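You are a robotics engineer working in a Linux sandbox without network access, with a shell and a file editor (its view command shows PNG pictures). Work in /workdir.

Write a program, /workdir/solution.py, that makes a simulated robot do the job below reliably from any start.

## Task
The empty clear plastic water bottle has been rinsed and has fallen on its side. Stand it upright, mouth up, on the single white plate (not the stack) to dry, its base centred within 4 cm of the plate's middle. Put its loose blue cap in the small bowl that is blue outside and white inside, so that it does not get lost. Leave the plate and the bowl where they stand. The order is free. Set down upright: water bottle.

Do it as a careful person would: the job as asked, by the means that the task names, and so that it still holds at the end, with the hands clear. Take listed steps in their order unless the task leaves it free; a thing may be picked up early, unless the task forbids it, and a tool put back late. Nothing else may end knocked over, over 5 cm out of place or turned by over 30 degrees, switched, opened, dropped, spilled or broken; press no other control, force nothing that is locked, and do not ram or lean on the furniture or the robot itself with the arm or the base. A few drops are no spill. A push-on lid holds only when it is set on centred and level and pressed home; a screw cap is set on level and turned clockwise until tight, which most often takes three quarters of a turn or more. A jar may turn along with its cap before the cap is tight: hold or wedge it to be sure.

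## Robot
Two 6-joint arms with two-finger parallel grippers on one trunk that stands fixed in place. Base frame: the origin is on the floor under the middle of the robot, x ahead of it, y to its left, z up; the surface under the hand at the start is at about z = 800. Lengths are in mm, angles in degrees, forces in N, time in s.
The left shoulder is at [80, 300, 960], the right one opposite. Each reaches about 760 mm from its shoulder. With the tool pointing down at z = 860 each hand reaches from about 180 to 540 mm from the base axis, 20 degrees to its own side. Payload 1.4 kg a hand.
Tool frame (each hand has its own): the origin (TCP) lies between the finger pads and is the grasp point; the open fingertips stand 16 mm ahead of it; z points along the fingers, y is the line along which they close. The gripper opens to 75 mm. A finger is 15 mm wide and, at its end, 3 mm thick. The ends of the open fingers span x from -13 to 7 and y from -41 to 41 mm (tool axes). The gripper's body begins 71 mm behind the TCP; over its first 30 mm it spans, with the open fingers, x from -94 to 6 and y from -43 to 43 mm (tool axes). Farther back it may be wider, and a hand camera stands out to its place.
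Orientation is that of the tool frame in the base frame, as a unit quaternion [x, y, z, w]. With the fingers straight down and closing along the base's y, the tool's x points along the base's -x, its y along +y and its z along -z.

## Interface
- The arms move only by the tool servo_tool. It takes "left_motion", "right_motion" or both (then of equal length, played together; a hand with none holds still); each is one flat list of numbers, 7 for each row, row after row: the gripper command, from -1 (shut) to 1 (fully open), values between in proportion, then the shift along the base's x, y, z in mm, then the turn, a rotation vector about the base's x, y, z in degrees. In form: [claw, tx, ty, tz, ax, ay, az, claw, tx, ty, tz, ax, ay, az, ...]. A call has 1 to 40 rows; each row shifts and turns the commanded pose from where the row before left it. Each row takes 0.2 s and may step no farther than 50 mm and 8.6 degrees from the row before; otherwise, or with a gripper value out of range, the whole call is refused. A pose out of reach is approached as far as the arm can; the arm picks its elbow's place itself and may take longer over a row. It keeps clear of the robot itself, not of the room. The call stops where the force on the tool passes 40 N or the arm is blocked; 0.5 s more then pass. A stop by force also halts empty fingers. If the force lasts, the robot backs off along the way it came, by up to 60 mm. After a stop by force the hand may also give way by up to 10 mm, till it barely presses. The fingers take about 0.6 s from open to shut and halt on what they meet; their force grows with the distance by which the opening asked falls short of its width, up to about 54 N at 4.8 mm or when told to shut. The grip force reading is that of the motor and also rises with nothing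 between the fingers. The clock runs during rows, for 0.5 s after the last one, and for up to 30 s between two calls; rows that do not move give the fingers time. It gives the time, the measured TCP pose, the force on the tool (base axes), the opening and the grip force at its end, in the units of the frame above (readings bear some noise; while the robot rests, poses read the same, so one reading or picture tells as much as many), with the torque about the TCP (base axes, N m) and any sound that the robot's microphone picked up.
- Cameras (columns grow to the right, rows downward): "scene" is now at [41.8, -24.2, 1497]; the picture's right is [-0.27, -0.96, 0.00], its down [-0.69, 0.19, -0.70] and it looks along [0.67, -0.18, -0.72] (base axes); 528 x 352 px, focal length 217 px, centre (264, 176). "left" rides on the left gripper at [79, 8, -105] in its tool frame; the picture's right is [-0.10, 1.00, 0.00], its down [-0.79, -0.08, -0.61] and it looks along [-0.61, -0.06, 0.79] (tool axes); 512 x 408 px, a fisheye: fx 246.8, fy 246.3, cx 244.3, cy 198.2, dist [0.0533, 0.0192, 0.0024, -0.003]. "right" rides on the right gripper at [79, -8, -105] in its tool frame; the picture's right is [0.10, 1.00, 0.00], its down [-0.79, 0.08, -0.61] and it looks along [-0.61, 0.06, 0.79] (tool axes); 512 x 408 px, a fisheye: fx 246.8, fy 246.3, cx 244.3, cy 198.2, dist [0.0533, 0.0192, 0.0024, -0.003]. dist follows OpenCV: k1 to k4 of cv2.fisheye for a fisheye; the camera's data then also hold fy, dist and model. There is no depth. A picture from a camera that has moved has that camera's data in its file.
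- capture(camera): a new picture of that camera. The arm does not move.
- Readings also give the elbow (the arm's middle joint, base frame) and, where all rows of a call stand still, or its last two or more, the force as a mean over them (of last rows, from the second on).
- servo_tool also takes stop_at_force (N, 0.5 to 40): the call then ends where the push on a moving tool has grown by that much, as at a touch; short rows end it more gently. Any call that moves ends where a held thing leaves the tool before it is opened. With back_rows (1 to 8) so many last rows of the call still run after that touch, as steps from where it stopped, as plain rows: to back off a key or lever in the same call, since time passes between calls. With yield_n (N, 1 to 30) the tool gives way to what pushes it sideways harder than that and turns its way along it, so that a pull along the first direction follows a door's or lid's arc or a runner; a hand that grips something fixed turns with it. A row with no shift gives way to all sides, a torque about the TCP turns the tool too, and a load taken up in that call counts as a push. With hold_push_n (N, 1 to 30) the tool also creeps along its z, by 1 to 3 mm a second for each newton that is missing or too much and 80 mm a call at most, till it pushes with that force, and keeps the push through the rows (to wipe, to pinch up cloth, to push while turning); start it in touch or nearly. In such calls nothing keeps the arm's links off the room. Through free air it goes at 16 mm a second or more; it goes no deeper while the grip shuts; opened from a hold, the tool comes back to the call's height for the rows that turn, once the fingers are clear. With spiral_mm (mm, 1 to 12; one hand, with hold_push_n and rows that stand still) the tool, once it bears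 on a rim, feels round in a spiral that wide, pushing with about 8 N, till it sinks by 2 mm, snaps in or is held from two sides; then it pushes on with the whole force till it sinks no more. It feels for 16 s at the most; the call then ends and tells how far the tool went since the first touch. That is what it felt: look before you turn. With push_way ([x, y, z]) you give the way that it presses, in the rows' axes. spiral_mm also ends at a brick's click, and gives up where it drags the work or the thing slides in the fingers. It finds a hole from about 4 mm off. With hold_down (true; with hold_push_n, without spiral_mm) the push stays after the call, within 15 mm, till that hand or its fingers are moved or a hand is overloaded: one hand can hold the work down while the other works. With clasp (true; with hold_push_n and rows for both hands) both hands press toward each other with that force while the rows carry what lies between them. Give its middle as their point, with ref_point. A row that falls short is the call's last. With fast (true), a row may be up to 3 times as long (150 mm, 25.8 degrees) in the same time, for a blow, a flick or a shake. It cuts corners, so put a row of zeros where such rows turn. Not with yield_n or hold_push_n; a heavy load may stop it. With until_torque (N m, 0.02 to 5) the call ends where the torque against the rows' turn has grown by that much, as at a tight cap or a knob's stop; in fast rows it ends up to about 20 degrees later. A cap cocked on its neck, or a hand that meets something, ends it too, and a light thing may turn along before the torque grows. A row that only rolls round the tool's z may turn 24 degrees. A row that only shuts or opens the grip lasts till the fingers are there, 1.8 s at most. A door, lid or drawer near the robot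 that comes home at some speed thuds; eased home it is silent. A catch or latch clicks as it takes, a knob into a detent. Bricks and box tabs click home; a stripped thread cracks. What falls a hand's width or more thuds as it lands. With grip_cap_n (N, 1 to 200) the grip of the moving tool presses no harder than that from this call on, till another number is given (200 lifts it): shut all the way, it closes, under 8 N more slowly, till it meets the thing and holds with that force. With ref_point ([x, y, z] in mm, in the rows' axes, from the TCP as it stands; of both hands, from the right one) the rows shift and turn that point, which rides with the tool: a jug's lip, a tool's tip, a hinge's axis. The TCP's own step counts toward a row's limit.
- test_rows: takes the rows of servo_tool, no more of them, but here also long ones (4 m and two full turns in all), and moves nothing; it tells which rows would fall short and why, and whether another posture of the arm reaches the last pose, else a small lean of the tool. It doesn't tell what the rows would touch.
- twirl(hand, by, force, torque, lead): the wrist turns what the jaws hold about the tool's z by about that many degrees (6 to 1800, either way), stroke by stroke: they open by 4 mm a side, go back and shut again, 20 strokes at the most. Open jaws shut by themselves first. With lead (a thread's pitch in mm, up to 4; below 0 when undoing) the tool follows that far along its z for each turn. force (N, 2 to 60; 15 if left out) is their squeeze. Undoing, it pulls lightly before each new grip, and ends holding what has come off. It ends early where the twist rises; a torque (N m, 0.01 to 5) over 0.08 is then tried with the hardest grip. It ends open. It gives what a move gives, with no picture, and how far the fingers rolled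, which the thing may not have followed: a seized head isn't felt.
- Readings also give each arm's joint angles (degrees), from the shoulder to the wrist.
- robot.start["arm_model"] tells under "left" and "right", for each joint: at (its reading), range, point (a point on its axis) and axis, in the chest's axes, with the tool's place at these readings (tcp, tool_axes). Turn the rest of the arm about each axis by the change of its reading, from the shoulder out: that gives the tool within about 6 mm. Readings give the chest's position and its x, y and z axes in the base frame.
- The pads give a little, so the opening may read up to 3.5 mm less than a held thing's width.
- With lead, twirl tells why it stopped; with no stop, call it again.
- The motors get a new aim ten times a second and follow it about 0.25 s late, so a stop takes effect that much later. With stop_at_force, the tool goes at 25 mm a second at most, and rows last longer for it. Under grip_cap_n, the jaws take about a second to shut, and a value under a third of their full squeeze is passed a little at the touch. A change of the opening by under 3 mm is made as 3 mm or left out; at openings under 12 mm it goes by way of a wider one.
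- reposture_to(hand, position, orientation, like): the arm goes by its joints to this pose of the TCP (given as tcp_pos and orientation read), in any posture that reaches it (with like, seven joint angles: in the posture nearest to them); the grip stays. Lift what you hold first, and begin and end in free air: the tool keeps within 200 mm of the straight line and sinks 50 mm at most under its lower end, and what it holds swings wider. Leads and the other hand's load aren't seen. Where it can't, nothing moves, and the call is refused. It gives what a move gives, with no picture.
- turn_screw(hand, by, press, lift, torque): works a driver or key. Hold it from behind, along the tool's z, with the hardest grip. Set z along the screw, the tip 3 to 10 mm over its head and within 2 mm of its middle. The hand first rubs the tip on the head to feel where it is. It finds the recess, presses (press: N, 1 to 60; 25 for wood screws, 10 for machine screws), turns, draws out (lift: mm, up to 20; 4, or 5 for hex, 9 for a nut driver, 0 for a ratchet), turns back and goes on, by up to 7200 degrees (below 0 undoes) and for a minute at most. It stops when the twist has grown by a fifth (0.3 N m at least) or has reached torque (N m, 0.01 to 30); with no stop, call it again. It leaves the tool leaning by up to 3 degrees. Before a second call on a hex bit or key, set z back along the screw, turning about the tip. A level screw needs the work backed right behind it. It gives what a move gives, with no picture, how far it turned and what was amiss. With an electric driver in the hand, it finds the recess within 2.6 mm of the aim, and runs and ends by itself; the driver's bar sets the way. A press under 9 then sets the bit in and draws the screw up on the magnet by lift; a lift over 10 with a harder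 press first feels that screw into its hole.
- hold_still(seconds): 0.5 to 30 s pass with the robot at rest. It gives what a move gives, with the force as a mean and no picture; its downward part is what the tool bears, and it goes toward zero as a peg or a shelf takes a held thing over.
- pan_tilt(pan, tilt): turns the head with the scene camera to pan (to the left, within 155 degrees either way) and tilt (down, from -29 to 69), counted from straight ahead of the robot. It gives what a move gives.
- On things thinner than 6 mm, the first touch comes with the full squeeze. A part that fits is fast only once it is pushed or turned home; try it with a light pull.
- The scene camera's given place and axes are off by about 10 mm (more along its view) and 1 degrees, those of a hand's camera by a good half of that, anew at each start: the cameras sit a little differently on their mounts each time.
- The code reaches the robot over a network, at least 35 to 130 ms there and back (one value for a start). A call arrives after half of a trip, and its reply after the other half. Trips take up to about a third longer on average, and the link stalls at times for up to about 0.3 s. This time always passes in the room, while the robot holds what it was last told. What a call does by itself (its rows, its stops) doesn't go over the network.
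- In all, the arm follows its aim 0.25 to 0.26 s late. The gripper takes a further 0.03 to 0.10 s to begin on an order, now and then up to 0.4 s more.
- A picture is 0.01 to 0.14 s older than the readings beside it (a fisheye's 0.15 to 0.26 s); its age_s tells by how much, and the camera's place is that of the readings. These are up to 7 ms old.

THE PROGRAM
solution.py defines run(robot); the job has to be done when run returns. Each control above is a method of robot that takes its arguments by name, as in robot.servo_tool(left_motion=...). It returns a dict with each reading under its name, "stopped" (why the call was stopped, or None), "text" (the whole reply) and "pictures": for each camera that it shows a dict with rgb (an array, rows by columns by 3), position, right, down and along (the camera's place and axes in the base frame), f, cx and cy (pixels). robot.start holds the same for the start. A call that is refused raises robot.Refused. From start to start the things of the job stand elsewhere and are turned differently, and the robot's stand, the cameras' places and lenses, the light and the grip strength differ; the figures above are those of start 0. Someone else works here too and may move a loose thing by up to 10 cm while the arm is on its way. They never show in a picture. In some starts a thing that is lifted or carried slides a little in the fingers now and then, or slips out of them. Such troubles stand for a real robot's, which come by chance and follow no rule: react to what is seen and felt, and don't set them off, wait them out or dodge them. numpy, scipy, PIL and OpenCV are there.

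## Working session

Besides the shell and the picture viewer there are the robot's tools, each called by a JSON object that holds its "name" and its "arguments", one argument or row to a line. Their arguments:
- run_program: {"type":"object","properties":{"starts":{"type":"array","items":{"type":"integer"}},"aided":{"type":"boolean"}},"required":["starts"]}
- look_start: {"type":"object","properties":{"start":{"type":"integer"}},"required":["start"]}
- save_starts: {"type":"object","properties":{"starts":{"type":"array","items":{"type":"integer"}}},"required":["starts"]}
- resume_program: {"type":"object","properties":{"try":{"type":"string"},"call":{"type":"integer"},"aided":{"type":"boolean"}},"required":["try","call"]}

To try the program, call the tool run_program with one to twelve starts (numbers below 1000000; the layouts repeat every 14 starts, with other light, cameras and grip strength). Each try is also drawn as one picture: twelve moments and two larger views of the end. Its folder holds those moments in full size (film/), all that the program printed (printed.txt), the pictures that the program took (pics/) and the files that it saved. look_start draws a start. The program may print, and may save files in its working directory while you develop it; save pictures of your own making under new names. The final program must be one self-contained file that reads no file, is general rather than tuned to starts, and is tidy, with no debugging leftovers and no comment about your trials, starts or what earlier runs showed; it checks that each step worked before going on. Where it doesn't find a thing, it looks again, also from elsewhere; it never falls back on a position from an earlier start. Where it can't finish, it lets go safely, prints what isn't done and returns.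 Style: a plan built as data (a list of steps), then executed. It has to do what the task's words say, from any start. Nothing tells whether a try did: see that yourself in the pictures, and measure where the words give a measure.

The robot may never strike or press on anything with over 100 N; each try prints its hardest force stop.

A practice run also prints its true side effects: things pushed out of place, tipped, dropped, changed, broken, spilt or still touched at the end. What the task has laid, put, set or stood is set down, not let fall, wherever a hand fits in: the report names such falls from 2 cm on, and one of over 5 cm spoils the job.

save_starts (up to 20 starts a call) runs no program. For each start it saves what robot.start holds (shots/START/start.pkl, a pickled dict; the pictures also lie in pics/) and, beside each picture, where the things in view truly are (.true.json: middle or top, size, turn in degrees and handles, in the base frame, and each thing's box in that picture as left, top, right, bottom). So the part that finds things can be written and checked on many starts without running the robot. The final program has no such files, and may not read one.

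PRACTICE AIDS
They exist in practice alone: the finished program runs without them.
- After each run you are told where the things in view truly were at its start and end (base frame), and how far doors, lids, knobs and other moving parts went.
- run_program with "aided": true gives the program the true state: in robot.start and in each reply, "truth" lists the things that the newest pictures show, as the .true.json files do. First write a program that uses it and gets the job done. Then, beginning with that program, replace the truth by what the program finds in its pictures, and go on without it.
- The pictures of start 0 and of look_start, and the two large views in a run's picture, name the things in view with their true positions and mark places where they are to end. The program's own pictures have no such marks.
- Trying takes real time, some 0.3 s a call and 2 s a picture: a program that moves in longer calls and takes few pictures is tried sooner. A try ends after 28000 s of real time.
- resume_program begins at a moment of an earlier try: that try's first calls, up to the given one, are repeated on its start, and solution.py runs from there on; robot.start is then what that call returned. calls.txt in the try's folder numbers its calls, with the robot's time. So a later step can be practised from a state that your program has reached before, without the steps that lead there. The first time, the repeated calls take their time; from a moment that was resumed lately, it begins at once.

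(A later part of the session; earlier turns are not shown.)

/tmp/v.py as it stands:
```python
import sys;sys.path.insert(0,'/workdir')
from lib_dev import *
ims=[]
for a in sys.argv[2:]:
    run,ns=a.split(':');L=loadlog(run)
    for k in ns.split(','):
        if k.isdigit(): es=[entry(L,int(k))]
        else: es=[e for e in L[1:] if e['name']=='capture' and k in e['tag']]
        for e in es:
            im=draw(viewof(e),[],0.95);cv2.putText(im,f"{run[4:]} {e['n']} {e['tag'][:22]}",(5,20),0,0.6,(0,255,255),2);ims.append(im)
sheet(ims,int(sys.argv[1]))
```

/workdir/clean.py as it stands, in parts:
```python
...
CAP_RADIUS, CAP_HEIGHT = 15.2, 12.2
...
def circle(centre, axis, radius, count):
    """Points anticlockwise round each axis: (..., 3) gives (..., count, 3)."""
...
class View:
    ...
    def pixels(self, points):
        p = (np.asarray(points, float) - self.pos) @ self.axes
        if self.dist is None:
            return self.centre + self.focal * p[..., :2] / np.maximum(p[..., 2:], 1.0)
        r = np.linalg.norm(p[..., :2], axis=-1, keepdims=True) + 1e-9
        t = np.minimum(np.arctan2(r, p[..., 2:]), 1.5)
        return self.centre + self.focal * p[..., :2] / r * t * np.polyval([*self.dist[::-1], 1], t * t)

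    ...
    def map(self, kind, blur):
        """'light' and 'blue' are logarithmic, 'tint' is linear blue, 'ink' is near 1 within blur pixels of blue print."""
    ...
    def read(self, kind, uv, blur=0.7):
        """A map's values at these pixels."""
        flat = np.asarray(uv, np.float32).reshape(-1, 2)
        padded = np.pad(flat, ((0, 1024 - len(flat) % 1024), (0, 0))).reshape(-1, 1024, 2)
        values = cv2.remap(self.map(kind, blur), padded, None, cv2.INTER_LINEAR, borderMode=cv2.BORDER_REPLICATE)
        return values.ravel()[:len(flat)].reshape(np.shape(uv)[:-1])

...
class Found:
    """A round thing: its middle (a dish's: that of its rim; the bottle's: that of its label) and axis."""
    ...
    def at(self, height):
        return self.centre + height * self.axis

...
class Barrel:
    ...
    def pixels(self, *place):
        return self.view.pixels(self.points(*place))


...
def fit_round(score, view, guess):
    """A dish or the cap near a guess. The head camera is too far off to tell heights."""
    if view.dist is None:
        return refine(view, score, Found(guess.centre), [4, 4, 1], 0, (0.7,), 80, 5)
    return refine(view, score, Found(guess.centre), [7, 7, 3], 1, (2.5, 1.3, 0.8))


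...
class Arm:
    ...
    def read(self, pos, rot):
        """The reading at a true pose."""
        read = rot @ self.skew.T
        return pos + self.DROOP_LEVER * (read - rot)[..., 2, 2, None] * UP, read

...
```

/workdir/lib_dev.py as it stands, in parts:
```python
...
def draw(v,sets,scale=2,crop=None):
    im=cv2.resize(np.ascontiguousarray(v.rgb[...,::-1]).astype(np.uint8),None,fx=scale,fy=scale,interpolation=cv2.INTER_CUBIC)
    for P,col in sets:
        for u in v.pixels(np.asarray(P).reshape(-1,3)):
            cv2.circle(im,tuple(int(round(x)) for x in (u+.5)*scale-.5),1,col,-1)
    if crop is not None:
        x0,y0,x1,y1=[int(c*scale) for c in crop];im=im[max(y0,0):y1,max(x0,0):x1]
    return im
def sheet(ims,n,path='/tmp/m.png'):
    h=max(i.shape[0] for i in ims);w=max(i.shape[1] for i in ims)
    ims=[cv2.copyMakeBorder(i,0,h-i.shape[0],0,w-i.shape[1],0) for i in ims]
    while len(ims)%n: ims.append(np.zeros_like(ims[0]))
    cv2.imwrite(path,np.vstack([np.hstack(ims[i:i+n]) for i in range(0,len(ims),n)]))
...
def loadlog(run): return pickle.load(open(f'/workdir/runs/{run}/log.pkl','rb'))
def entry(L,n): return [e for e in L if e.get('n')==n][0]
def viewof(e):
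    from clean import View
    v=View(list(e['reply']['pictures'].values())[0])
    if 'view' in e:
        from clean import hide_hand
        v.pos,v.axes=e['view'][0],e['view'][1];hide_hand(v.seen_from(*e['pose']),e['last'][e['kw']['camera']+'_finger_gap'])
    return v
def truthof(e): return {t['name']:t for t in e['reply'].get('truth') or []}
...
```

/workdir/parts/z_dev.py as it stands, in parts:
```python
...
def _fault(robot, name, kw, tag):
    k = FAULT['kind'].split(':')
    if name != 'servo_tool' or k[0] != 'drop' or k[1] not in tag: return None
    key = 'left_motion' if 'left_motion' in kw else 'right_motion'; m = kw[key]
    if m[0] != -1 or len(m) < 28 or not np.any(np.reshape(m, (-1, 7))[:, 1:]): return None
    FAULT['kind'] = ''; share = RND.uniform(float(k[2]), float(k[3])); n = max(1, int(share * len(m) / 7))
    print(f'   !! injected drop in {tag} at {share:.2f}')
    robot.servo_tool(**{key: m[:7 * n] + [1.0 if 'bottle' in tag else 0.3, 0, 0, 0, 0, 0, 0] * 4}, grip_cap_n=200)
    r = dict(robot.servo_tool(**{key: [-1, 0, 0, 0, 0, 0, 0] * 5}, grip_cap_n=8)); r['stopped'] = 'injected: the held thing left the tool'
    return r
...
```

```bash
cd /workdir && for s in 40 42 49; do echo == $s; grep -v -E "slide|travel| look " runs/012_start$s/trace.txt | cut -c1-190 | head -60; done; cat /tmp/h3.py
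```

```text
== 40
     hint plate 0.47 at [533.  29. 819.] err [-4.7 -1.7 -0. ]  | plate 0.47 at [533.  30. 821.] err [-5.4 -1.3  1.7]  | plate 0.46 at [532.  24. 819.] err [-5.7 -7.4  0. ] 
     hint bowl 0.82 at [ 540. -307.  857.] err [ 5.8 -2.2 -0.4]  | bowl 0.81 at [ 538. -308.  858.] err [ 3.8 -2.9  0.5] 
     hint bottle 0.44 at [529. 108. 836.] err [  4.4  -4.8 -12.1] tilt 99.4/106 hd -92 | bottle 0.29 at [ 487. -267.  839.] err [ -37.6 -380.4   -9.2] tilt 88.7/106 hd 125 | bottle 0.25 at [
     hint cap 0.77 at [ 453. -204.  806.] err [ 2.8 -4.2  0.1]  | cap 0.28 at [ 509. -295.  806.] err [ 59.  -95.2   0.2]  | cap 0.22 at [ 715. -435.  806.] err [ 265.5 -235.4    0. ] 
     sight bowl 0.67 at [ 536. -302.  857.] err [2.2 2.8 0.2] 
     sight cap 0.78 at [ 451. -197.  805.] err [ 1.1  2.6 -0.9] 
     sight plate 0.80 at [537.  28. 824.] err [-1.2 -3.3  5. ] 
9 grip 54.0 -> 54.0 0.1
     track cap 0.77 at [ 451. -198.  805.] err [ 0.9  2.2 -1.4] 
     track cap 0.71 at [ 452. -198.  804.] err [ 1.9  1.9 -1.7] 
     track cap 0.66 at [ 452. -199.  804.] err [ 2.   1.2 -1.7] 
17 grip 0 -> 30.7 10.2
     sight bowl 0.63 at [ 538. -304.  856.] err [ 4.3  0.6 -0.9] 
24 grip 39.0 -> 38.9 0.1
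26 grip 75.0 -> 74.9 0.1
     sight bowl 0.64 at [ 537. -304.  856.] err [ 3.2  1.3 -1.1] 
     sight plate 0.64 at [539.  26. 820.] err [ 0.9 -5.1  1.2] 
     sight bottle 0.47 at [529. 115. 846.] err [ 3.9  2.5 -2.4] tilt 105.9/106 hd -87
     sight plate 0.72 at [538.  34. 822.] err [0.1 2.9 2.6] 
     grasp left (12, 0, 1, 3) margin 7.9 deeper 0 inward [ 0.4  0.3 -0.9]
     grasp left (12, 0, 1, 3) margin 7.9 deeper 0 inward [ 0.4  0.3 -0.9]
34 grip 75.0 -> 74.9 0.0
     track bottle 0.57 at [525. 113. 847.] err [-0.2  0.2 -0.8] tilt 105.6/106 hd -88
     grasp left (12, 0, 1, 3) margin 7.8 deeper 0 inward [ 0.4  0.3 -0.9]
     track bottle 0.59 at [526. 115. 847.] err [ 1.4  2.1 -0.7] tilt 105.5/106 hd -88
     track bottle 0.39 at [526. 115. 847.] err [ 0.8  2.3 -1.1] tilt 107.0/106 hd -88
41 grip 0 -> 59.0 5.5
     held bottle 0.93 at [524. 113. 895.] err [ 2.   0.7 -3. ] tilt 107.1/106 hd -87 grip [-24.3  -0.6  -0.6] slant [  0.7 -10.4]
   !! injected drop in turn_bottle at 0.92
   STOP 44 injected: the held thing left the tool
Setback while trying to stand the bottle on the plate: the left arm stopped: injected: the held thing left the tool
47 touched [935.0, 897.9, 897.9, 857.5, 857.5, 853.7, 904.6, 904.6, 939.5, 939.3, 939.2, 940.0]
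48 grip 75.0 -> 74.9 0.1
50 grip 75.0 -> 74.9 0.0
     hint plate 0.53 at [533.  29. 819.] err [-4.5 -2.3 -0.1] 
     hint bowl 0.79 at [ 541. -304.  857.] err [6.8 0.7 0.1]  | bowl 0.25 at [ 629. -635.  858.] err [  94.9 -330.     1.4] 
     hint bottle 0.16 at [ 505. -326.  845.] err [ -28.8 -368.8  -67.8] tilt 93.2/0 hd 5 | bottle 0.15 at [ 513. -324.  844.] err [ -20.6 -367.5  -68.9] tilt 87.6/0 hd 11 | bottle 0.15 at [ 
     hint cap 0.26 at [ 513. -288.  806.] err [-18.8  18.2  -7.6]  | cap 0.22 at [ 704. -392.  806.] err [172.1 -85.6  -8. ] 
     sight plate 0.61 at [534.  28. 816.] err [-4.3 -3.5 -2.8] 
     sight bottle none
     sight bottle none
     sight bottle none
     sight bottle none
     sight bottle 0.55 at [538.  53. 908.] err [ 4.4 10.  -5. ] tilt 10.6/0 hd 61
     sight bottle none
     sight bottle none
     sight bottle none
     sight bottle none
     sight bottle none
     sight bottle none
     sight bottle none
     sight bottle none
     sight bottle none
Setback while trying to stand the bottle on the plate: the bottle is not to be seen
90 grip 75.0 -> 74.9 0.1
     hint plate 0.54 at [529.  22. 819.] err [-9.2 -9.  -0.2] 
     hint bowl 0.83 at [ 535. -309.  857.] err [ 0.7 -4.   0. ] 
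     hint bottle 0.25 at [558.  26. 844.] err [ 24.1 -17.5 -68.7] tilt 83.0/0 hd 19 | bottle 0.15 at [539.  46. 909.] err [ 5.2  2.8 -3.6] tilt 5.7/0 hd -10 | bottle 0.14 at [ 500. -316.  83
     hint cap 0.25 at [ 503. -303.  806.] err [-28.9   2.9  -7.7]  | cap 0.23 at [ 713. -450.  806.] err [ 180.9 -144.3   -8. ]  | cap 0.23 at [ 700. -371.  806.] err [167.9 -64.6  -7.8] 
     sight plate 0.60 at [535.  27. 818.] err [-3.1 -3.8 -1.3] 
== 42
     hint plate 0.73 at [495.  -6. 819.] err [ 6.3 16.4 -0.3]  | plate 0.73 at [497.  -7. 818.] err [ 7.5 15.3 -0.8]  | plate 0.72 at [493.  -6. 819.] err [ 4.4 15.6  0.3] 
     hint bowl 0.88 at [ 464. -284.  857.] err [ 8.7 21.4 -0.2]  | bowl 0.88 at [ 462. -284.  857.] err [ 6.9 21.3  0.5]  | bowl 0.31 at [ 626. -606.  857.] err [ 170.9 -300.6   -0.1] 
     hint bottle 0.48 at [540. 150. 834.] err [ 9.8 15.  -2.7] tilt 94.8/89 hd -78
     hint cap 0.75 at [ 459. -180.  806.] err [ 8.6 20.5 -0.2]  | cap 0.26 at [ 707. -349.  806.] err [ 257.1 -148.6   -0.3]  | cap 0.25 at [ 449. -257.  806.] err [ -1.4 -57.3  -0.1] 
     sight bowl 0.71 at [ 457. -304.  857.] err [ 2.2  1.1 -0.1] 
     sight cap 0.71 at [ 451. -202.  805.] err [ 1.  -2.3 -1.2] 
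     sight plate 0.82 at [488. -27. 824.] err [-1.  -4.8  5. ] 
9 grip 54.0 -> 54.0 0.1
     track cap 0.65 at [ 453. -206.  805.] err [ 2.8 -6.  -1.1] 
     track cap 0.63 at [ 453. -207.  804.] err [ 2.6 -7.  -2.3] 
     track cap 0.53 at [ 452. -207.  803.] err [ 2.2 -7.4 -3.1] 
16 grip 0 -> 31.1 14.5
     sight bowl 0.64 at [ 458. -305.  856.] err [ 2.6  0.1 -1.2] 
21 grip 39.0 -> 39.1 0.1
23 grip 75.0 -> 75.0 0.1
     sight bowl 0.67 at [ 457. -305.  857.] err [ 2.1 -0.1 -0.4] 
     sight plate 0.75 at [490. -23. 820.] err [ 0.9 -1.2  1.2] 
     sight bottle 0.75 at [530. 138. 835.] err [ 0.3  2.7 -2. ] tilt 88.5/89 hd -90
     sight plate 0.91 at [488. -18. 820.] err [-1.   4.   0.9] 
     grasp left (12, 22, 1, 0) margin 12.0 deeper 5 inward [ 0.2 -0.  -1. ]
     grasp left (12, 22, 1, 0) margin 12.0 deeper 5 inward [ 0.2 -0.  -1. ]
31 grip 75.0 -> 75.0 0.1
     track bottle 0.86 at [531. 137. 839.] err [0.5 2.4 1.9] tilt 89.0/89 hd -90
     grasp left (12, 22, 1, 0) margin 12.0 deeper 5 inward [ 0.2 -0.  -1. ]
     track bottle 0.84 at [530. 137. 837.] err [0.5 2.3 0.5] tilt 88.3/89 hd -90
     track bottle 0.72 at [530. 137. 838.] err [-0.2  1.8  1. ] tilt 89.4/89 hd -91
40 grip 0 -> 58.8 6.7
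     held bottle 0.90 at [528. 138. 884.] err [-0.   3.1  0.7] tilt 89.8/89 hd -90 grip [ 0.2  1.2 -0.5] slant [ -0.6 -11.3]
   !! injected drop in turn_bottle at 0.60
   STOP 43 injected: the held thing left the tool
Setback while trying to stand the bottle on the plate: the left arm stopped: injected: the held thing left the tool
45 grip 75.0 -> 74.5 0.1
     hint plate 0.74 at [490.  -2. 819.] err [ 0.9 20.3 -0.3]  | plate 0.74 at [489.  -2. 819.] err [ 0.1 19.6  0.3]  | plate 0.74 at [493.  -3. 818.] err [ 3.5 19.4 -1.4] 
     hint bowl 0.87 at [ 458. -278.  857.] err [ 2.6 26.6 -0.1]  | bowl 0.87 at [ 457. -277.  857.] err [ 2.  27.6  0.5]  | bowl 0.28 at [ 615. -595.  858.] err [ 160.4 -289.8    0.6] 
     hint bottle 0.41 at [496. -24. 832.] err [ 6.4 22.8  1.8] tilt 89.9/90 hd -82 | bottle 0.41 at [499. -24. 831.] err [ 9.  22.5  0.6] tilt 90.1/90 hd -83 | bottle 0.40 at [494. -24. 834.
     hint cap 0.26 at [ 715. -312.  806.] err [260.   -7.2  -8.1]  | cap 0.22 at [ 439. -246.  806.] err [-16.2  58.6  -7.8]  | cap 0.21 at [ 699. -380.  806.] err [243.6 -74.5  -8. ] 
     sight plate 0.77 at [490. -23. 819.] err [ 1.1 -1.1  0.2] 
     sight bottle 0.38 at [484. -40. 829.] err [-5.9  7.2 -0.5] tilt 90.1/90 hd -78
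     sight plate 0.78 at [486. -21. 820.] err [-2.6  0.7  0.9] 
     grasp right (12, 22, 1, 0) margin 12.0 deeper 5 inward [ 0.  0. -1.]
     grasp right (12, 22, 1, 0) margin 12.0 deeper 5 inward [ 0.  0. -1.]
54 grip 75.0 -> 75.0 0.1
     track bottle 0.58 at [492. -49. 823.] err [ 2.2 -1.9 -6.5] tilt 89.2/90 hd -79
     grasp right (12, 22, 1, 0) margin 10.1 deeper 2 inward [ 0. -0. -1.]
     track bottle 0.33 at [491. -46. 826.] err [ 1.2  0.8 -4.1] tilt 89.8/90 hd -79
  61 track raised the bottle is no longer where it was
Setback while trying to stand the bottle on the plate: the bottle is no longer where it was
63 grip 75.0 -> 75.0 0.1
     hint plate 0.76 at [499. -11. 819.] err [ 9.9 11.1 -0.2]  | plate 0.76 at [502. -11. 817.] err [12.8 10.8 -2.2]  | plate 0.75 at [498. -12. 819.] err [8.5 9.7 0.1] 
     hint bowl 0.84 at [ 467. -290.  857.] err [12.  15.2 -0.1]  | bowl 0.26 at [ 636. -615.  857.] err [ 181.4 -310.1   -0.2]  | bowl 0.24 at [ 688. -599.  858.] err [ 233.  -293.9    0.6] 
     hint bottle 0.39 at [506. -34. 832.] err [16.4 12.9  1.8] tilt 90.0/90 hd -82 | bottle 0.39 at [507. -34. 831.] err [17.5 13.2  0.9] tilt 90.0/90 hd -82 | bottle 0.38 at [504. -34. 834.
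     hint cap 0.25 at [ 714. -402.  806.] err [258.8 -96.8  -7.9]  | cap 0.25 at [ 716. -349.  806.] err [261.4 -44.4  -7.5]  | cap 0.24 at [ 714. -369.  806.] err [259.2 -64.1  -7.9] 
     sight plate 0.77 at [486. -23. 817.] err [-2.9 -0.6 -2.3] 
     sight bottle 0.37 at [484. -39. 830.] err [-6.1  7.5  0.1] tilt 90.1/90 hd -78
     sight plate 0.76 at [486. -21. 820.] err [-3.1  0.6  0.9] 
     grasp right (20, 22, 1, 2) margin 12.0 deeper 5 inward [ 0.  0. -1.]
     grasp right (20, 22, 1, 2) margin 12.0 deeper 5 inward [ 0.  0. -1.]
72 grip 75.0 -> 75.0 0.1
     track bottle 0.62 at [491. -49. 823.] err [ 1.4 -1.6 -7.2] tilt 89.9/90 hd -79
     grasp right (20, 22, 1, 2) margin 9.6 deeper 1 inward [ 0.  0. -1.]
== 49
     hint plate 0.68 at [526.  36. 820.] err [-5.9  1.4  0.6]  | plate 0.67 at [527.  37. 819.] err [-4.8  2.1  0. ]  | plate 0.31 at [ 717. -104.  819.] err [ 184.9 -138.5    0.1] 
     hint bowl 0.81 at [ 497. -323.  857.] err [2.1 2.  0.3]  | bowl 0.80 at [ 497. -324.  856.] err [ 2.4  0.7 -1.1]  | bowl 0.80 at [ 498. -321.  858.] err [2.6 3.9 0.7] 
     hint bottle 0.70 at [540. 119. 839.] err [ 3.2  3.8 -7.7] tilt 100.8/106 hd -94 | bottle 0.70 at [540. 118. 839.] err [ 2.9  3.2 -7.6] tilt 99.7/106 hd -94 | bottle 0.70 at [544. 118. 8
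     hint cap 0.78 at [ 449. -198.  806.] err [-0.8  1.8 -0.2]  | cap 0.31 at [ 720. -338.  806.] err [ 269.7 -137.8    0.3]  | cap 0.28 at [ 705. -400.  806.] err [ 255.4 -200.2    0.2] 
     sight bowl 0.72 at [ 500. -326.  857.] err [ 4.5 -0.5 -0.3] 
     sight cap 0.80 at [ 452. -193.  803.] err [ 2.2  6.6 -2.5] 
     sight plate 0.81 at [529.  35. 823.] err [-2.7  0.5  4. ] 
9 grip 54.0 -> 54.0 0.1
     track cap 0.80 at [ 452. -192.  803.] err [ 1.6  7.7 -3.3] 
     track cap 0.79 at [ 452. -192.  802.] err [ 1.8  7.7 -3.7] 
     track cap 0.76 at [ 451. -192.  802.] err [ 1.1  8.1 -3.6] 
17 grip 0 -> 30.8 15.5
   !! injected drop in carry_cap at 0.41
   STOP 19 injected: the held thing left the tool
Setback while trying to put the cap in the bowl: the right arm stopped: injected: the held thing left the tool
21 grip 75.0 -> 74.8 0.1
     hint plate 0.64 at [529.  38. 819.] err [-3.3  3.1  0.2]  | plate 0.63 at [530.  39. 819.] err [-1.8  4.   0.3]  | plate 0.29 at [ 709. -136.  819.] err [ 176.7 -170.8   -0.2] 
     hint bowl 0.79 at [ 499. -323.  857.] err [4.5 1.6 0.2]  | bowl 0.79 at [ 498. -323.  857.] err [3.4 1.9 0.4]  | bowl 0.77 at [ 498. -323.  856.] err [ 3.4  1.6 -1.3] 
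     hint bottle 0.62 at [544. 119. 836.] err [  6.6   4.3 -11.4] tilt 100.1/106 hd -95 | bottle 0.56 at [545. 118. 837.] err [ 8.4  3.1 -9.9] tilt 98.4/106 hd -86 | bottle 0.55 at [545. 118
     hint cap 0.82 at [ 476. -250.  806.] err [2.8 2.3 0.1]  | cap 0.34 at [ 496. -300.  806.] err [ 22.9 -47.7   0.3]  | cap 0.27 at [ 718. -444.  807.] err [ 245.4 -192.4    0.6] 
     sight bowl 0.68 at [ 498. -323.  856.] err [ 3.4  1.7 -1.3] 
     sight cap 0.77 at [ 474. -247.  804.] err [ 1.3  5.  -1.9] 
     sight plate 0.86 at [532.  33. 823.] err [-0.1 -2.3  3.9] 
29 grip 54.0 -> 53.6 0.0
     track cap 0.46 at [ 479. -246.  803.] err [ 5.8  6.4 -2.5] 
  33 track raised the cap is no longer where it was
Setback while trying to put the cap in the bowl: the cap is no longer where it was
35 grip 75.0 -> 74.8 0.0
     hint plate 0.61 at [524.  38. 819.] err [-8.3  2.6  0.2]  | plate 0.61 at [523.  36. 819.] err [-9.   0.9 -0.1]  | plate 0.59 at [526.  40. 819.] err [-6.2  4.9  0.1] 
     hint bowl 0.78 at [ 495. -322.  857.] err [-0.   2.8 -0. ]  | bowl 0.78 at [ 494. -321.  858.] err [-0.9  4.3  1.2]  | bowl 0.77 at [ 494. -323.  857.] err [-1.2  2.4  0.2] 
     hint bottle 0.84 at [537. 118. 839.] err [ 0.2  3.4 -8.2] tilt 101.8/106 hd -93 | bottle 0.83 at [538. 119. 839.] err [ 0.7  3.5 -8.3] tilt 102.0/106 hd -93 | bottle 0.83 at [539. 119. 
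     hint cap 0.79 at [ 471. -249.  806.] err [-1.7  3.3 -0. ]  | cap 0.31 at [ 711. -349.  806.] err [238.1 -96.6   0.2]  | cap 0.30 at [ 456. -313.  806.] err [-17.  -61.    0.2] 
     sight bowl 0.76 at [ 498. -325.  856.] err [ 3.   0.3 -1. ] 
     sight cap 0.76 at [ 476. -248.  802.] err [ 3.3  4.1 -3.5] 
     sight plate 0.86 at [531.  32. 821.] err [-0.8 -3.3  2.3] 
43 grip 54.0 -> 53.6 0.1
     track cap 0.50 at [ 479. -247.  803.] err [ 6.2  5.5 -2.6] 
     track cap 0.44 at [ 480. -258.  804.] err [ 7.3 -6.1 -2.3] 
  52 track raised the cap is no longer where it was
Setback while trying to put the cap in the bowl: the cap is no longer where it was
55 grip 75.0 -> 74.8 0.2
     hint plate 0.59 at [526.  38. 819.] err [-5.7  2.9  0.5]  | plate 0.57 at [529.  41. 819.] err [-3.1  5.8  0.2]  | plate 0.42 at [531.  48. 817.] err [-1.4 13.1 -2.5] 
     hint bowl 0.75 at [ 497. -323.  858.] err [2.3 1.5 0.5]  | bowl 0.74 at [ 496. -323.  857.] err [1.2 1.5 0. ]  | bowl 0.72 at [ 496. -321.  858.] err [1.1 4.  0.6] 
     hint bottle 0.77 at [541. 118. 838.] err [ 4.   3.3 -9. ] tilt 100.7/106 hd -93 | bottle 0.66 at [545. 117. 835.] err [  7.7   2.2 -12. ] tilt 97.9/106 hd -88 | bottle 0.65 at [546. 117
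     hint cap 0.82 at [ 473. -250.  806.] err [ 0.3  2.4 -0. ]  | cap 0.81 at [ 471. -249.  808.] err [-2.4  3.2  1.8]  | cap 0.26 at [ 479. -297.  806.] err [  6.2 -45.2   0. ] 
     sight bowl 0.72 at [ 499. -326.  856.] err [ 4.2 -1.  -0.6] 
     sight cap 0.75 at [ 476. -247.  803.] err [ 2.7  4.5 -2.9] 
     sight plate 0.86 at [532.  31. 824.] err [-0.4 -4.3  4.7] 
63 grip 54.0 -> 53.6 0.0
     track cap 0.49 at [ 479. -247.  802.] err [ 5.9  5.4 -3.7] 
     track cap 0.42 at [ 480. -253.  802.] err [ 7.1 -1.4 -4.3] 
  71 track raised the cap is no longer where it was
Setback while trying to put the cap in the bowl: the cap is no longer where it was
73 grip 75.0 -> 74.8 0.0
     hint plate 0.64 at [526.  37. 820.] err [-5.7  2.5  0.6]  | plate 0.58 at [531.  42. 818.] err [-1.1  6.8 -1. ]  | plate 0.30 at [ 709. -138.  819.] err [ 176.9 -173.2   -0. ] 
     hint bowl 0.79 at [ 500. -323.  857.] err [4.6 1.8 0.4]  | bowl 0.79 at [ 498. -322.  858.] err [3.1 2.7 1.5]  | bowl 0.79 at [ 499. -324.  857.] err [4.3 1.3 0.1] 
     hint bottle 0.59 at [548. 120. 834.] err [ 10.7   4.5 -13.2] tilt 97.8/106 hd -96 | bottle 0.54 at [547. 118. 835.] err [  9.5   3.  -11.6] tilt 98.2/106 hd -86 | bottle 0.54 at [544. 1
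     hint cap 0.80 at [ 475. -250.  806.] err [1.8 2.1 0.1]  | cap 0.32 at [ 495. -297.  806.] err [ 22.  -44.8  -0.2]  | cap 0.28 at [ 716. -349.  806.] err [243.1 -96.9   0. ] 
     sight plate 0.58 at [531.  36. 820.] err [-0.7  0.6  1.1] 
     sight bottle 0.61 at [540. 118. 846.] err [ 3.2  3.  -1.1] tilt 105.2/106 hd -91
import sys,inspect;sys.path.insert(0,'/workdir')
from lib_dev import *
import clean
from clean import *
np.set_printoptions(precision=2,suppress=True,linewidth=200)
free,held=pickle.load(open('/tmp/set.pkl','rb'))
def rings(b): return np.vstack([circle(b.at(h),b.axis,r,24) for h,r in ((LABEL_BAND,BOTTLE_RADIUS),(LABEL_LINE,BOTTLE_RADIUS),(NECK_RING,NECK_RADIUS),(BASE,28))])
src=inspect.getsource(clean.rough_bottle_score).replace('    return','    print("   rough band line ring pale clear",band,line,ring,pale,clear)\n    return').replace('def rough_bottle_score','def R')
src+=inspect.getsource(clean.bottle_score).replace('def bottle_score','def B').replace('    score += np.minimum(*border(LABEL_LINE','    print("   band",score,end=" ")\n    score += np.minimum(*border(LABEL_LINE').replace('    for height, way in ((LABEL_BAND','    print("+line",score,end=" ")\n    for height, way in ((LABEL_BAND').replace('    for way in (-1, 1):','    print("+far",score,end=" ")\n    for way in (-1, 1):').replace('    return (score','    print("+sides",score,"ring",(ring*view.shows(uv)).mean(-1))\n    return (score')
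exec(src)
ims=[]
for a in sys.argv[1:]:
  run,ns=a.split(':')
  for n in map(int,ns.split(',')):
    e=[k for k in free if k['run']==run and k['n']==n][0];v=viewof(e);t=e['truth'];c=np.array(t['centre'])
    hd=np.array([0,-1.,0]) if not e['room']['bottle'] else unit(e['room']['bottle']['axis']*[1,1,0]);ax=hd*np.sin(np.radians(t['tilt']))+UP*np.cos(np.radians(t['tilt']))
    f=max((refine(v,bottle_score,Found(c-17.5*ax+d,ax),6,2,(3,1.6,0.7),400,10) for d in lattice([-8,8],[-8,8],[0])),key=lambda f:f.score)
    print(run,n,round(f.score,2),f.at(17.5)-c,round(angle_between(f.axis,UP),1),t['tilt']);R(v,f.centre[None],f.axis[None],1);B(v,f.centre[None],f.axis[None],0.7)
    u=v.pixels(f.at(27.5));x,y=max(u[0]-105,0),max(u[1]-100,0);ims.append(draw(v,[(rings(f),(0,255,0))],2.6,(x,y,x+210,y+200)))
sheet(ims,3)
```

```bash
cd /workdir && python3 - <<'E'
import sys;sys.path.insert(0,'/workdir')
from lib_dev import *
for r in ('012_start40','012_start42','012_start49','012_start45'):
    L=loadlog(r);print(r,[(e['n'],e['tag'][:12]) for e in L[1:] if e['name']=='capture' and 30<e['n']<100])
E
python3 /tmp/v.py 3 012_start40:52,55,57,59,61,66 012_start42:58,61 012_start49:31,33 2>&1 | tail -3
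```

```text
012_start40 [(31, 'bottle_is_on'), (33, 'find_bottle/'), (36, 'grasp_bottle'), (38, 'grasp_bottle'), (40, 'grasp_bottle'), (43, 'grasp_bottle'), (53, 'outer/survey'), (55, 'bottle_is_on'), (58, 'find_bottle/'), (60, 'find_bottle/'), (62, 'find_bottle/'), (64, 'find_bottle/'), (66, 'find_bottle/'), (69, 'find_bottle/'), (71, 'find_bottle/'), (73, 'find_bottle/'), (76, 'find_bottle/'), (78, 'find_bottle/'), (81, 'find_bottle/'), (83, 'find_bottle/'), (86, 'find_bottle/'), (88, 'find_bottle/'), (93, 'outer/survey'), (95, 'bottle_is_on'), (97, 'find_bottle/'), (99, 'find_bottle/')]
012_start42 [(33, 'grasp_bottle'), (36, 'grasp_bottle'), (39, 'grasp_bottle'), (42, 'grasp_bottle'), (48, 'outer/survey'), (50, 'bottle_is_on'), (52, 'find_bottle/'), (56, 'grasp_bottle'), (58, 'grasp_bottle'), (61, 'grasp_bottle'), (66, 'outer/survey'), (68, 'bottle_is_on'), (70, 'find_bottle/'), (74, 'grasp_bottle'), (78, 'grasp_bottle'), (80, 'grasp_bottle'), (85, 'outer/survey'), (87, 'bottle_is_on'), (89, 'find_bottle/'), (93, 'grasp_bottle'), (97, 'grasp_bottle'), (99, 'grasp_bottle')]
012_start49 [(31, 'grasp_cap'), (33, 'grasp_cap'), (38, 'outer/survey'), (40, 'cap_is_in_bo'), (42, 'find_cap/see'), (45, 'grasp_cap'), (48, 'grasp_cap'), (52, 'grasp_cap'), (58, 'outer/survey'), (60, 'cap_is_in_bo'), (62, 'find_cap/see'), (65, 'grasp_cap'), (68, 'grasp_cap'), (71, 'grasp_cap'), (76, 'outer/survey'), (78, 'bottle_is_on'), (80, 'find_bottle/'), (83, 'grasp_bottle'), (85, 'grasp_bottle'), (88, 'grasp_bottle'), (91, 'grasp_bottle'), (93, 'turn_bottle/'), (94, 'turn_bottle/'), (96, 'lower_bottle')]
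012_start45 [(31, 'bottle_is_on'), (33, 'find_bottle/'), (36, 'grasp_bottle'), (38, 'grasp_bottle'), (42, 'grasp_bottle'), (45, 'grasp_bottle'), (55, 'outer/survey'), (57, 'bottle_is_on'), (59, 'find_bottle/'), (62, 'find_bottle/'), (65, 'find_bottle/'), (68, 'find_bottle/'), (71, 'find_bottle/'), (74, 'find_bottle/'), (77, 'find_bottle/'), (79, 'find_bottle/'), (82, 'find_bottle/'), (84, 'find_bottle/'), (87, 'find_bottle/'), (89, 'find_bottle/'), (92, 'find_bottle/'), (94, 'find_bottle/'), (96, 'find_bottle/'), (98, 'find_bottle/')]
    v=View(list(e['reply']['pictures'].values())[0])
           ~~~~~~~~~~~~~~~~~~~~~~~~~~~~~~~~~~~~~^^^
IndexError: list index out of range
```

```bash
cd /workdir && python3 /tmp/v.py 3 012_start40:53,55,66 012_start45:57 012_start42:58,61 012_start49:31,33,48 2>&1 | tail -3
```

```text
(no output)
```

View /tmp/m.png

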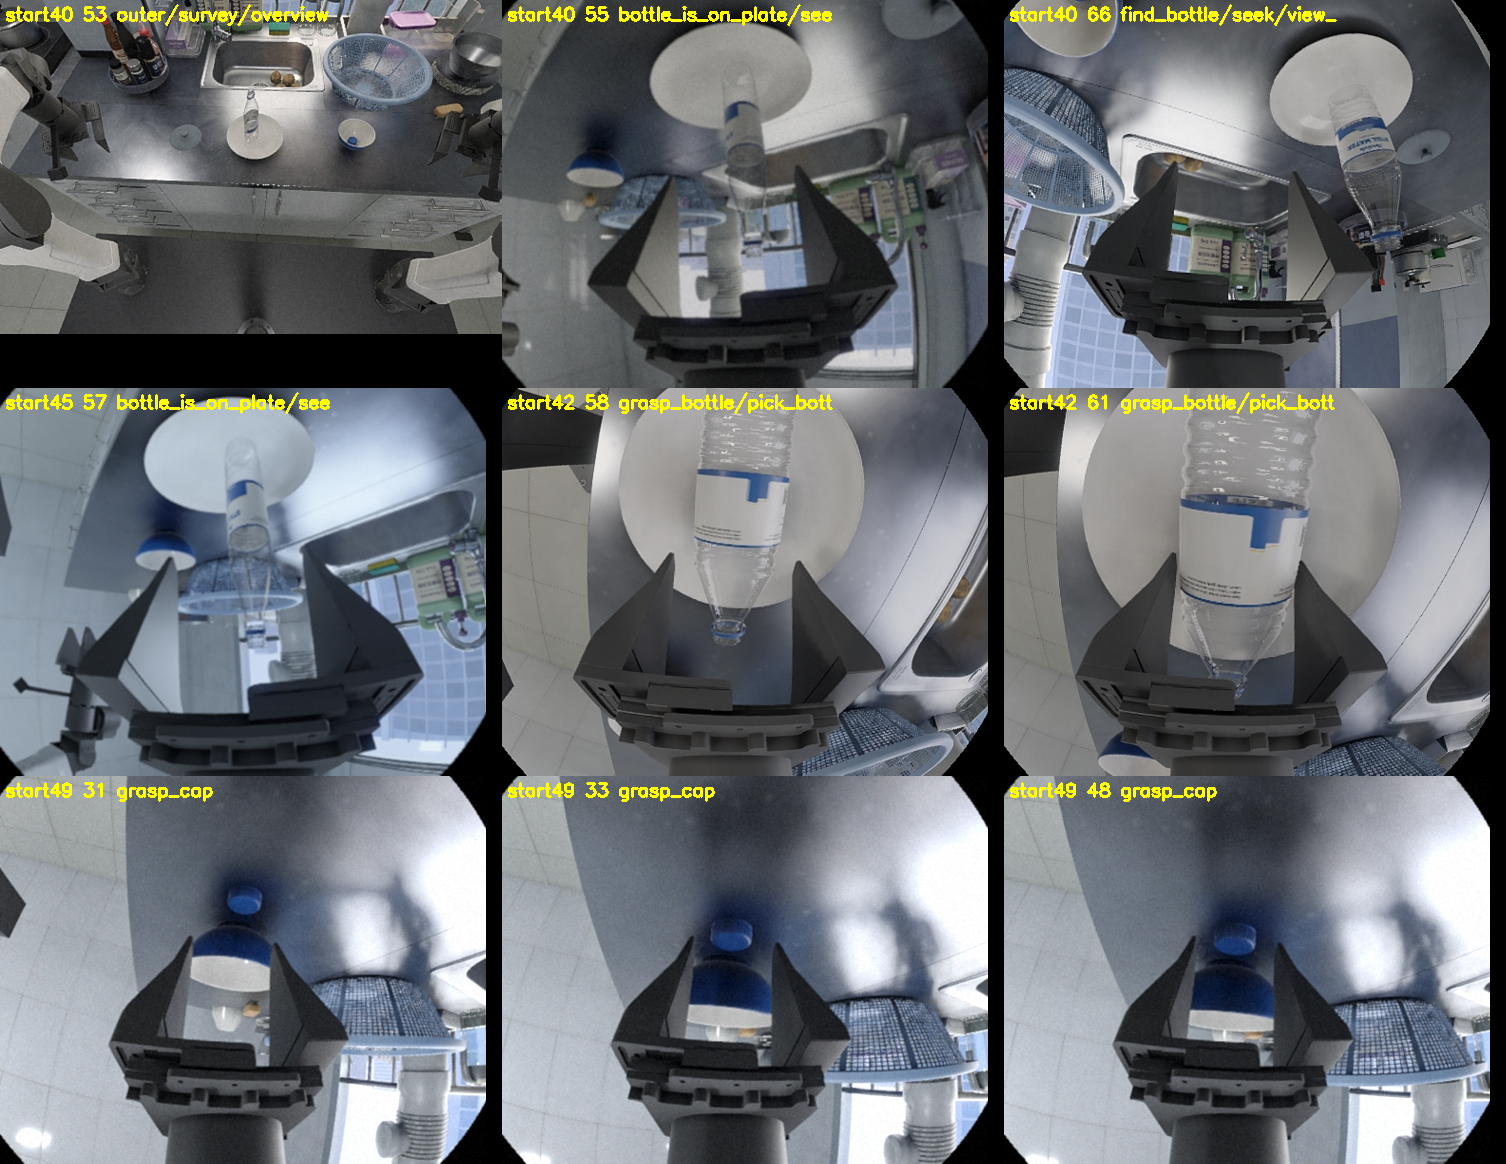

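```bash
cd /workdir && cat /tmp/mkset.py /tmp/ev.py; python3 /tmp/mkset.py; python3 /tmp/h3.py 012_start40:55,66 012_start45:57 012_start42:52,58,61
```

```text
import sys,glob;sys.path.insert(0,'/workdir')
from lib_dev import *
from clean import *
free,held=[],[]
for path in sorted(glob.glob('/workdir/runs/0*/log.pkl')):
    run=path.split('/')[-2]
    if int(run[:3])<8: continue
    L=loadlog(run);looks=[e for e in L if 'view' in e];T={}
    for i,e in enumerate(looks):
        t=truthof(e).get('water bottle')
        if not t: continue
        k=dict(run=run,n=e['n'],tag=e['tag'],reply=dict(pictures=e['reply']['pictures']),view=e['view'][:2],pose=e['pose'],last=e['last'],kw=e['kw'],truth=t,room=e['room'],load=e['load'],plate=truthof(e).get('side plate'))
        if e['load']: k['ref']=free[-1];held.append(k)
        elif 'bottle' in e['tag']: free.append(k)
pickle.dump((free,held),open('/tmp/set.pkl','wb'));print(len(free),len(held))
import collections;print(collections.Counter(k['tag'] for k in free))
import sys,time,os;os.environ['OMP_NUM_THREADS']='1';sys.path.insert(0,'/workdir')
from lib_dev import *
from clean import *
from multiprocessing import Pool
cv2.setNumThreads(1)
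np.set_printoptions(precision=1,suppress=True,linewidth=200)
free,held=pickle.load(open('/tmp/set.pkl','rb'))
def job(i):
    e=free[i];v=viewof(e);t=e['truth'];c=np.array(t['centre']);rng=np.random.default_rng(i)
    if 'seek' in e['tag']:
        up=e['tag'].startswith('bottle_is')
        fits=find_bottle(v,np.array(e['plate']['centre']) if up else c,PLATE_RADIUS if up else 150,lying=not up)
        kind='check' if up else 'find'
        if up and t['tilt']>20: return 'nobottle',e['run'],e['n'],fits[0].score if fits else 0,0,0,0,0
    else:
        g=Found(**e['room']['bottle']);hd=unit(g.axis*[1,1,0]);ax=hd*np.sin(np.radians(t['tilt']))+UP*np.cos(np.radians(t['tilt']))
        off=np.array([*(g.at(17.5)-c)[:2],0]).clip(-10,10)
        fits=[fit_bottle(v,Found(c+off-17.5*ax+rng.normal(0,4,3),ax+np.radians(rng.normal(0,1.5,3))))];kind='track'
    f=fits[0];err=f.at(17.5)-c
    false=max([x.score for x in fits if np.linalg.norm(x.at(17.5)-c)>60 or x.axis@f.axis<0.8]+[0])
    return kind,e['run'],e['n'],f.score,err[2],angle_between(f.axis,UP)-t['tilt'],np.linalg.norm(err[:2]),false
if __name__=='__main__':
    t=time.time()
    idx=[i for i,e in enumerate(free) if len(sys.argv)<2 or any(w in e['tag'] for w in sys.argv[1:])]
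    with Pool(2) as p: R=p.map(job,idx)
    for kind in ('nobottle','check','find','track'):
        r=[x for x in R if x[0]==kind]
        if not r: continue
        a=np.array([x[3:] for x in r])
        if kind=='nobottle': print(kind,len(r),np.sort(a[:,0])[-5:].round(2).tolist());continue
        ok=a[:,0]>0.2
        print(kind,len(r),'score q',np.quantile(a[ok,0],[0,.05,.5]).round(2).tolist(),'z %.1f+-%.1f tilt %.1f+-%.1f xy %.1f'%(a[ok,1].mean(),a[ok,1].std(),a[ok,2].mean(),a[ok,2].std(),a[ok,3].mean()),'false',np.sort(a[:,4])[-4:].round(2).tolist())
        for x in r:
            if x[3]<0.36 or abs(x[4])>8 or abs(x[5])>3.5: print('   ',x[1],x[2],'%.2f z %.1f tilt %.1f xy %.1f'%x[3:7])
    print(round(time.time()-t),'s')
483 162
Counter({'find_bottle/seek/view_of': 198, 'bottle_is_on_plate/seek/view_of': 120, 'grasp_bottle/pick_bottle': 94, 'grasp_bottle': 60, 'bring_bottle_round/pick_bottle': 9, 'bring_bottle_round/find_bottle/seek/view_of': 2})
012_start40 55 0.36 [ -8.06 -13.01  -5.76] 2.9 0
   rough band line ring pale clear [0.27] [0.33] [0.59] [0.81] [1.]
+line [0.37] +far [0.34] +sides [0.65] ring [0.45]
012_start40 66 0.85 [ 4.07  9.69 -4.83] 10.2 0
   rough band line ring pale clear [0.05] [0.8] [1.] [1.] [0.89]
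+line [0.85] +far [0.9] +sides [1.49] ring [1.09]
012_start45 57 0.42 [ 9.66  5.87 -1.47] 2.0 0
   rough band line ring pale clear [0.29] [0.4] [0.6] [0.74] [0.88]
+line [0.44] +far [0.4] +sides [0.72] ring [0.53]
012_start42 52 0.38 [-5.92  6.96 -0.86] 90.0 90
   rough band line ring pale clear [0.76] [0.24] [0.97] [0.96] [0.99]
+line [0.63] +far [0.62] +sides [0.84] ring [0.33]
012_start42 58 0.4 [ 1.16  0.91 -3.72] 90.0 90
   rough band line ring pale clear [0.1] [0.81] [1.] [0.94] [1.]
+line [0.62] +far [0.62] +sides [0.98] ring [0.33]
012_start42 61 0.31 [-1.73  5.49 -1.33] 89.6 90
   rough band line ring pale clear [0.] [0.62] [0.5] [0.78] [0.98]
+line [0.63] +far [0.63] +sides [1.] ring [0.]
```

View /tmp/m.png

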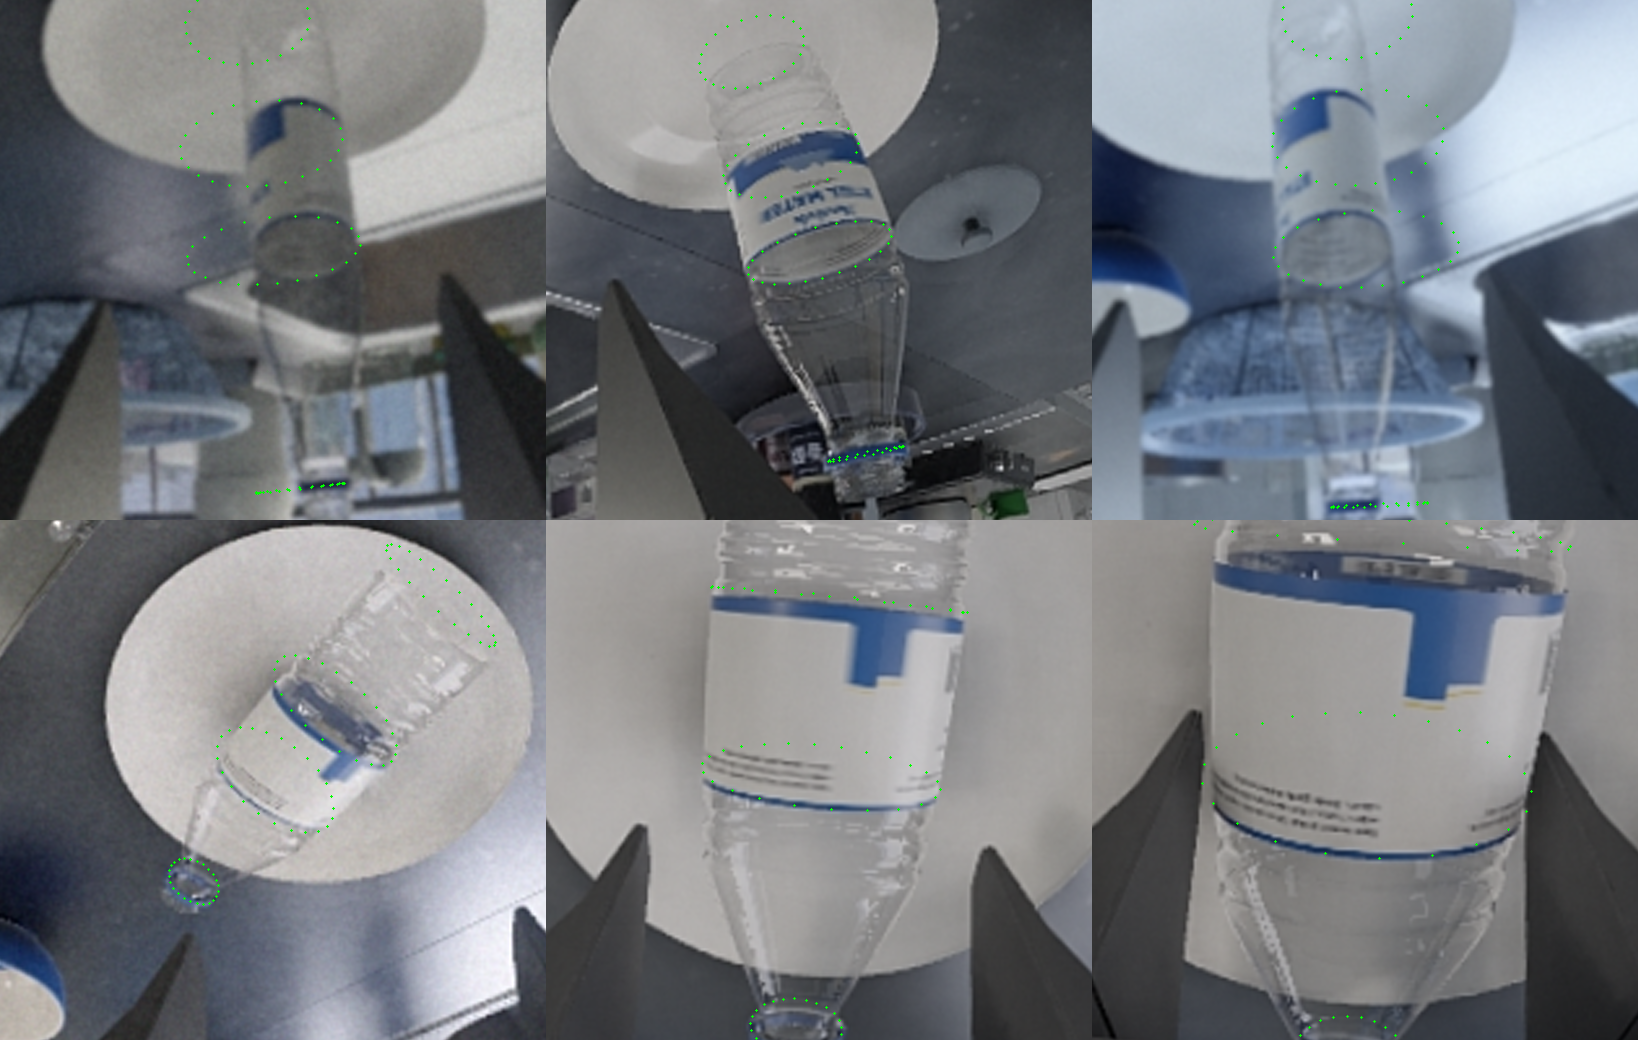

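```bash
cd /workdir && python3 - <<'E'
import re
p='parts/z_dev.py';s=open(p).read()
s=s.replace("""    robot.servo_tool(**{key: m[:7 * n] + [1.0 if 'bottle' in tag else 0.3, 0, 0, 0, 0, 0, 0] * 4}, grip_cap_n=200)
""","""    robot.servo_tool(**{key: m[:7 * n] + [1.0 if 'bottle' in tag else 0.3, 0, 0, 0, 0, 0, 0] * 6})
""")
open(p,'w').write(s)
E
cat > /tmp/c3.py <<'E'
import sys;sys.path.insert(0,'/workdir')
from lib_dev import *
from clean import *
np.set_printoptions(precision=2,suppress=True,linewidth=200)
ims=[]
for a in sys.argv[1:]:
  run,ns=a.split(':');L=loadlog(run)
  for n in map(int,ns.split(',')):
    e=entry(L,n);v=viewof(e);g=Found(**e['room']['cap']);f=fit_round(cap_score,v,g);t=np.array(truthof(e)['lid']['centre'])
    print(run,n,round(f.score,2),f.centre-t,g.centre-t)
    u=v.pixels(g.centre);x,y=max(u[0]-50,0),max(u[1]-50,0)
    ims.append(draw(v,[(np.vstack([circle(f.at(h),f.axis,CAP_RADIUS,32) for h in (-6,6)]),(0,255,0))],4,(x,y,x+100,y+100)))
    for kind,k in (('tint',80),('light',150),('blue',150)):
        m=np.clip(128+k*v.map(kind,0.8),0,255).astype(np.uint8)[int(y):int(y)+100,int(x):int(x)+100];ims.append(cv2.cvtColor(cv2.resize(m,None,fx=4,fy=4,interpolation=cv2.INTER_CUBIC),cv2.COLOR_GRAY2BGR))
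sheet(ims,4)
E
python3 /tmp/c3.py 012_start49:31,33,52
```

```text
012_start49 31 0.46 [ 5.81  6.35 -2.51] [ 1.34  4.95 -1.93]
012_start49 33 0.41 [ 6.61  0.88 -6.01] [ 5.81  6.35 -2.51]
012_start49 52 0.36 [ 12.21 -22.21  -1.09] [ 7.27 -6.05 -2.26]
```

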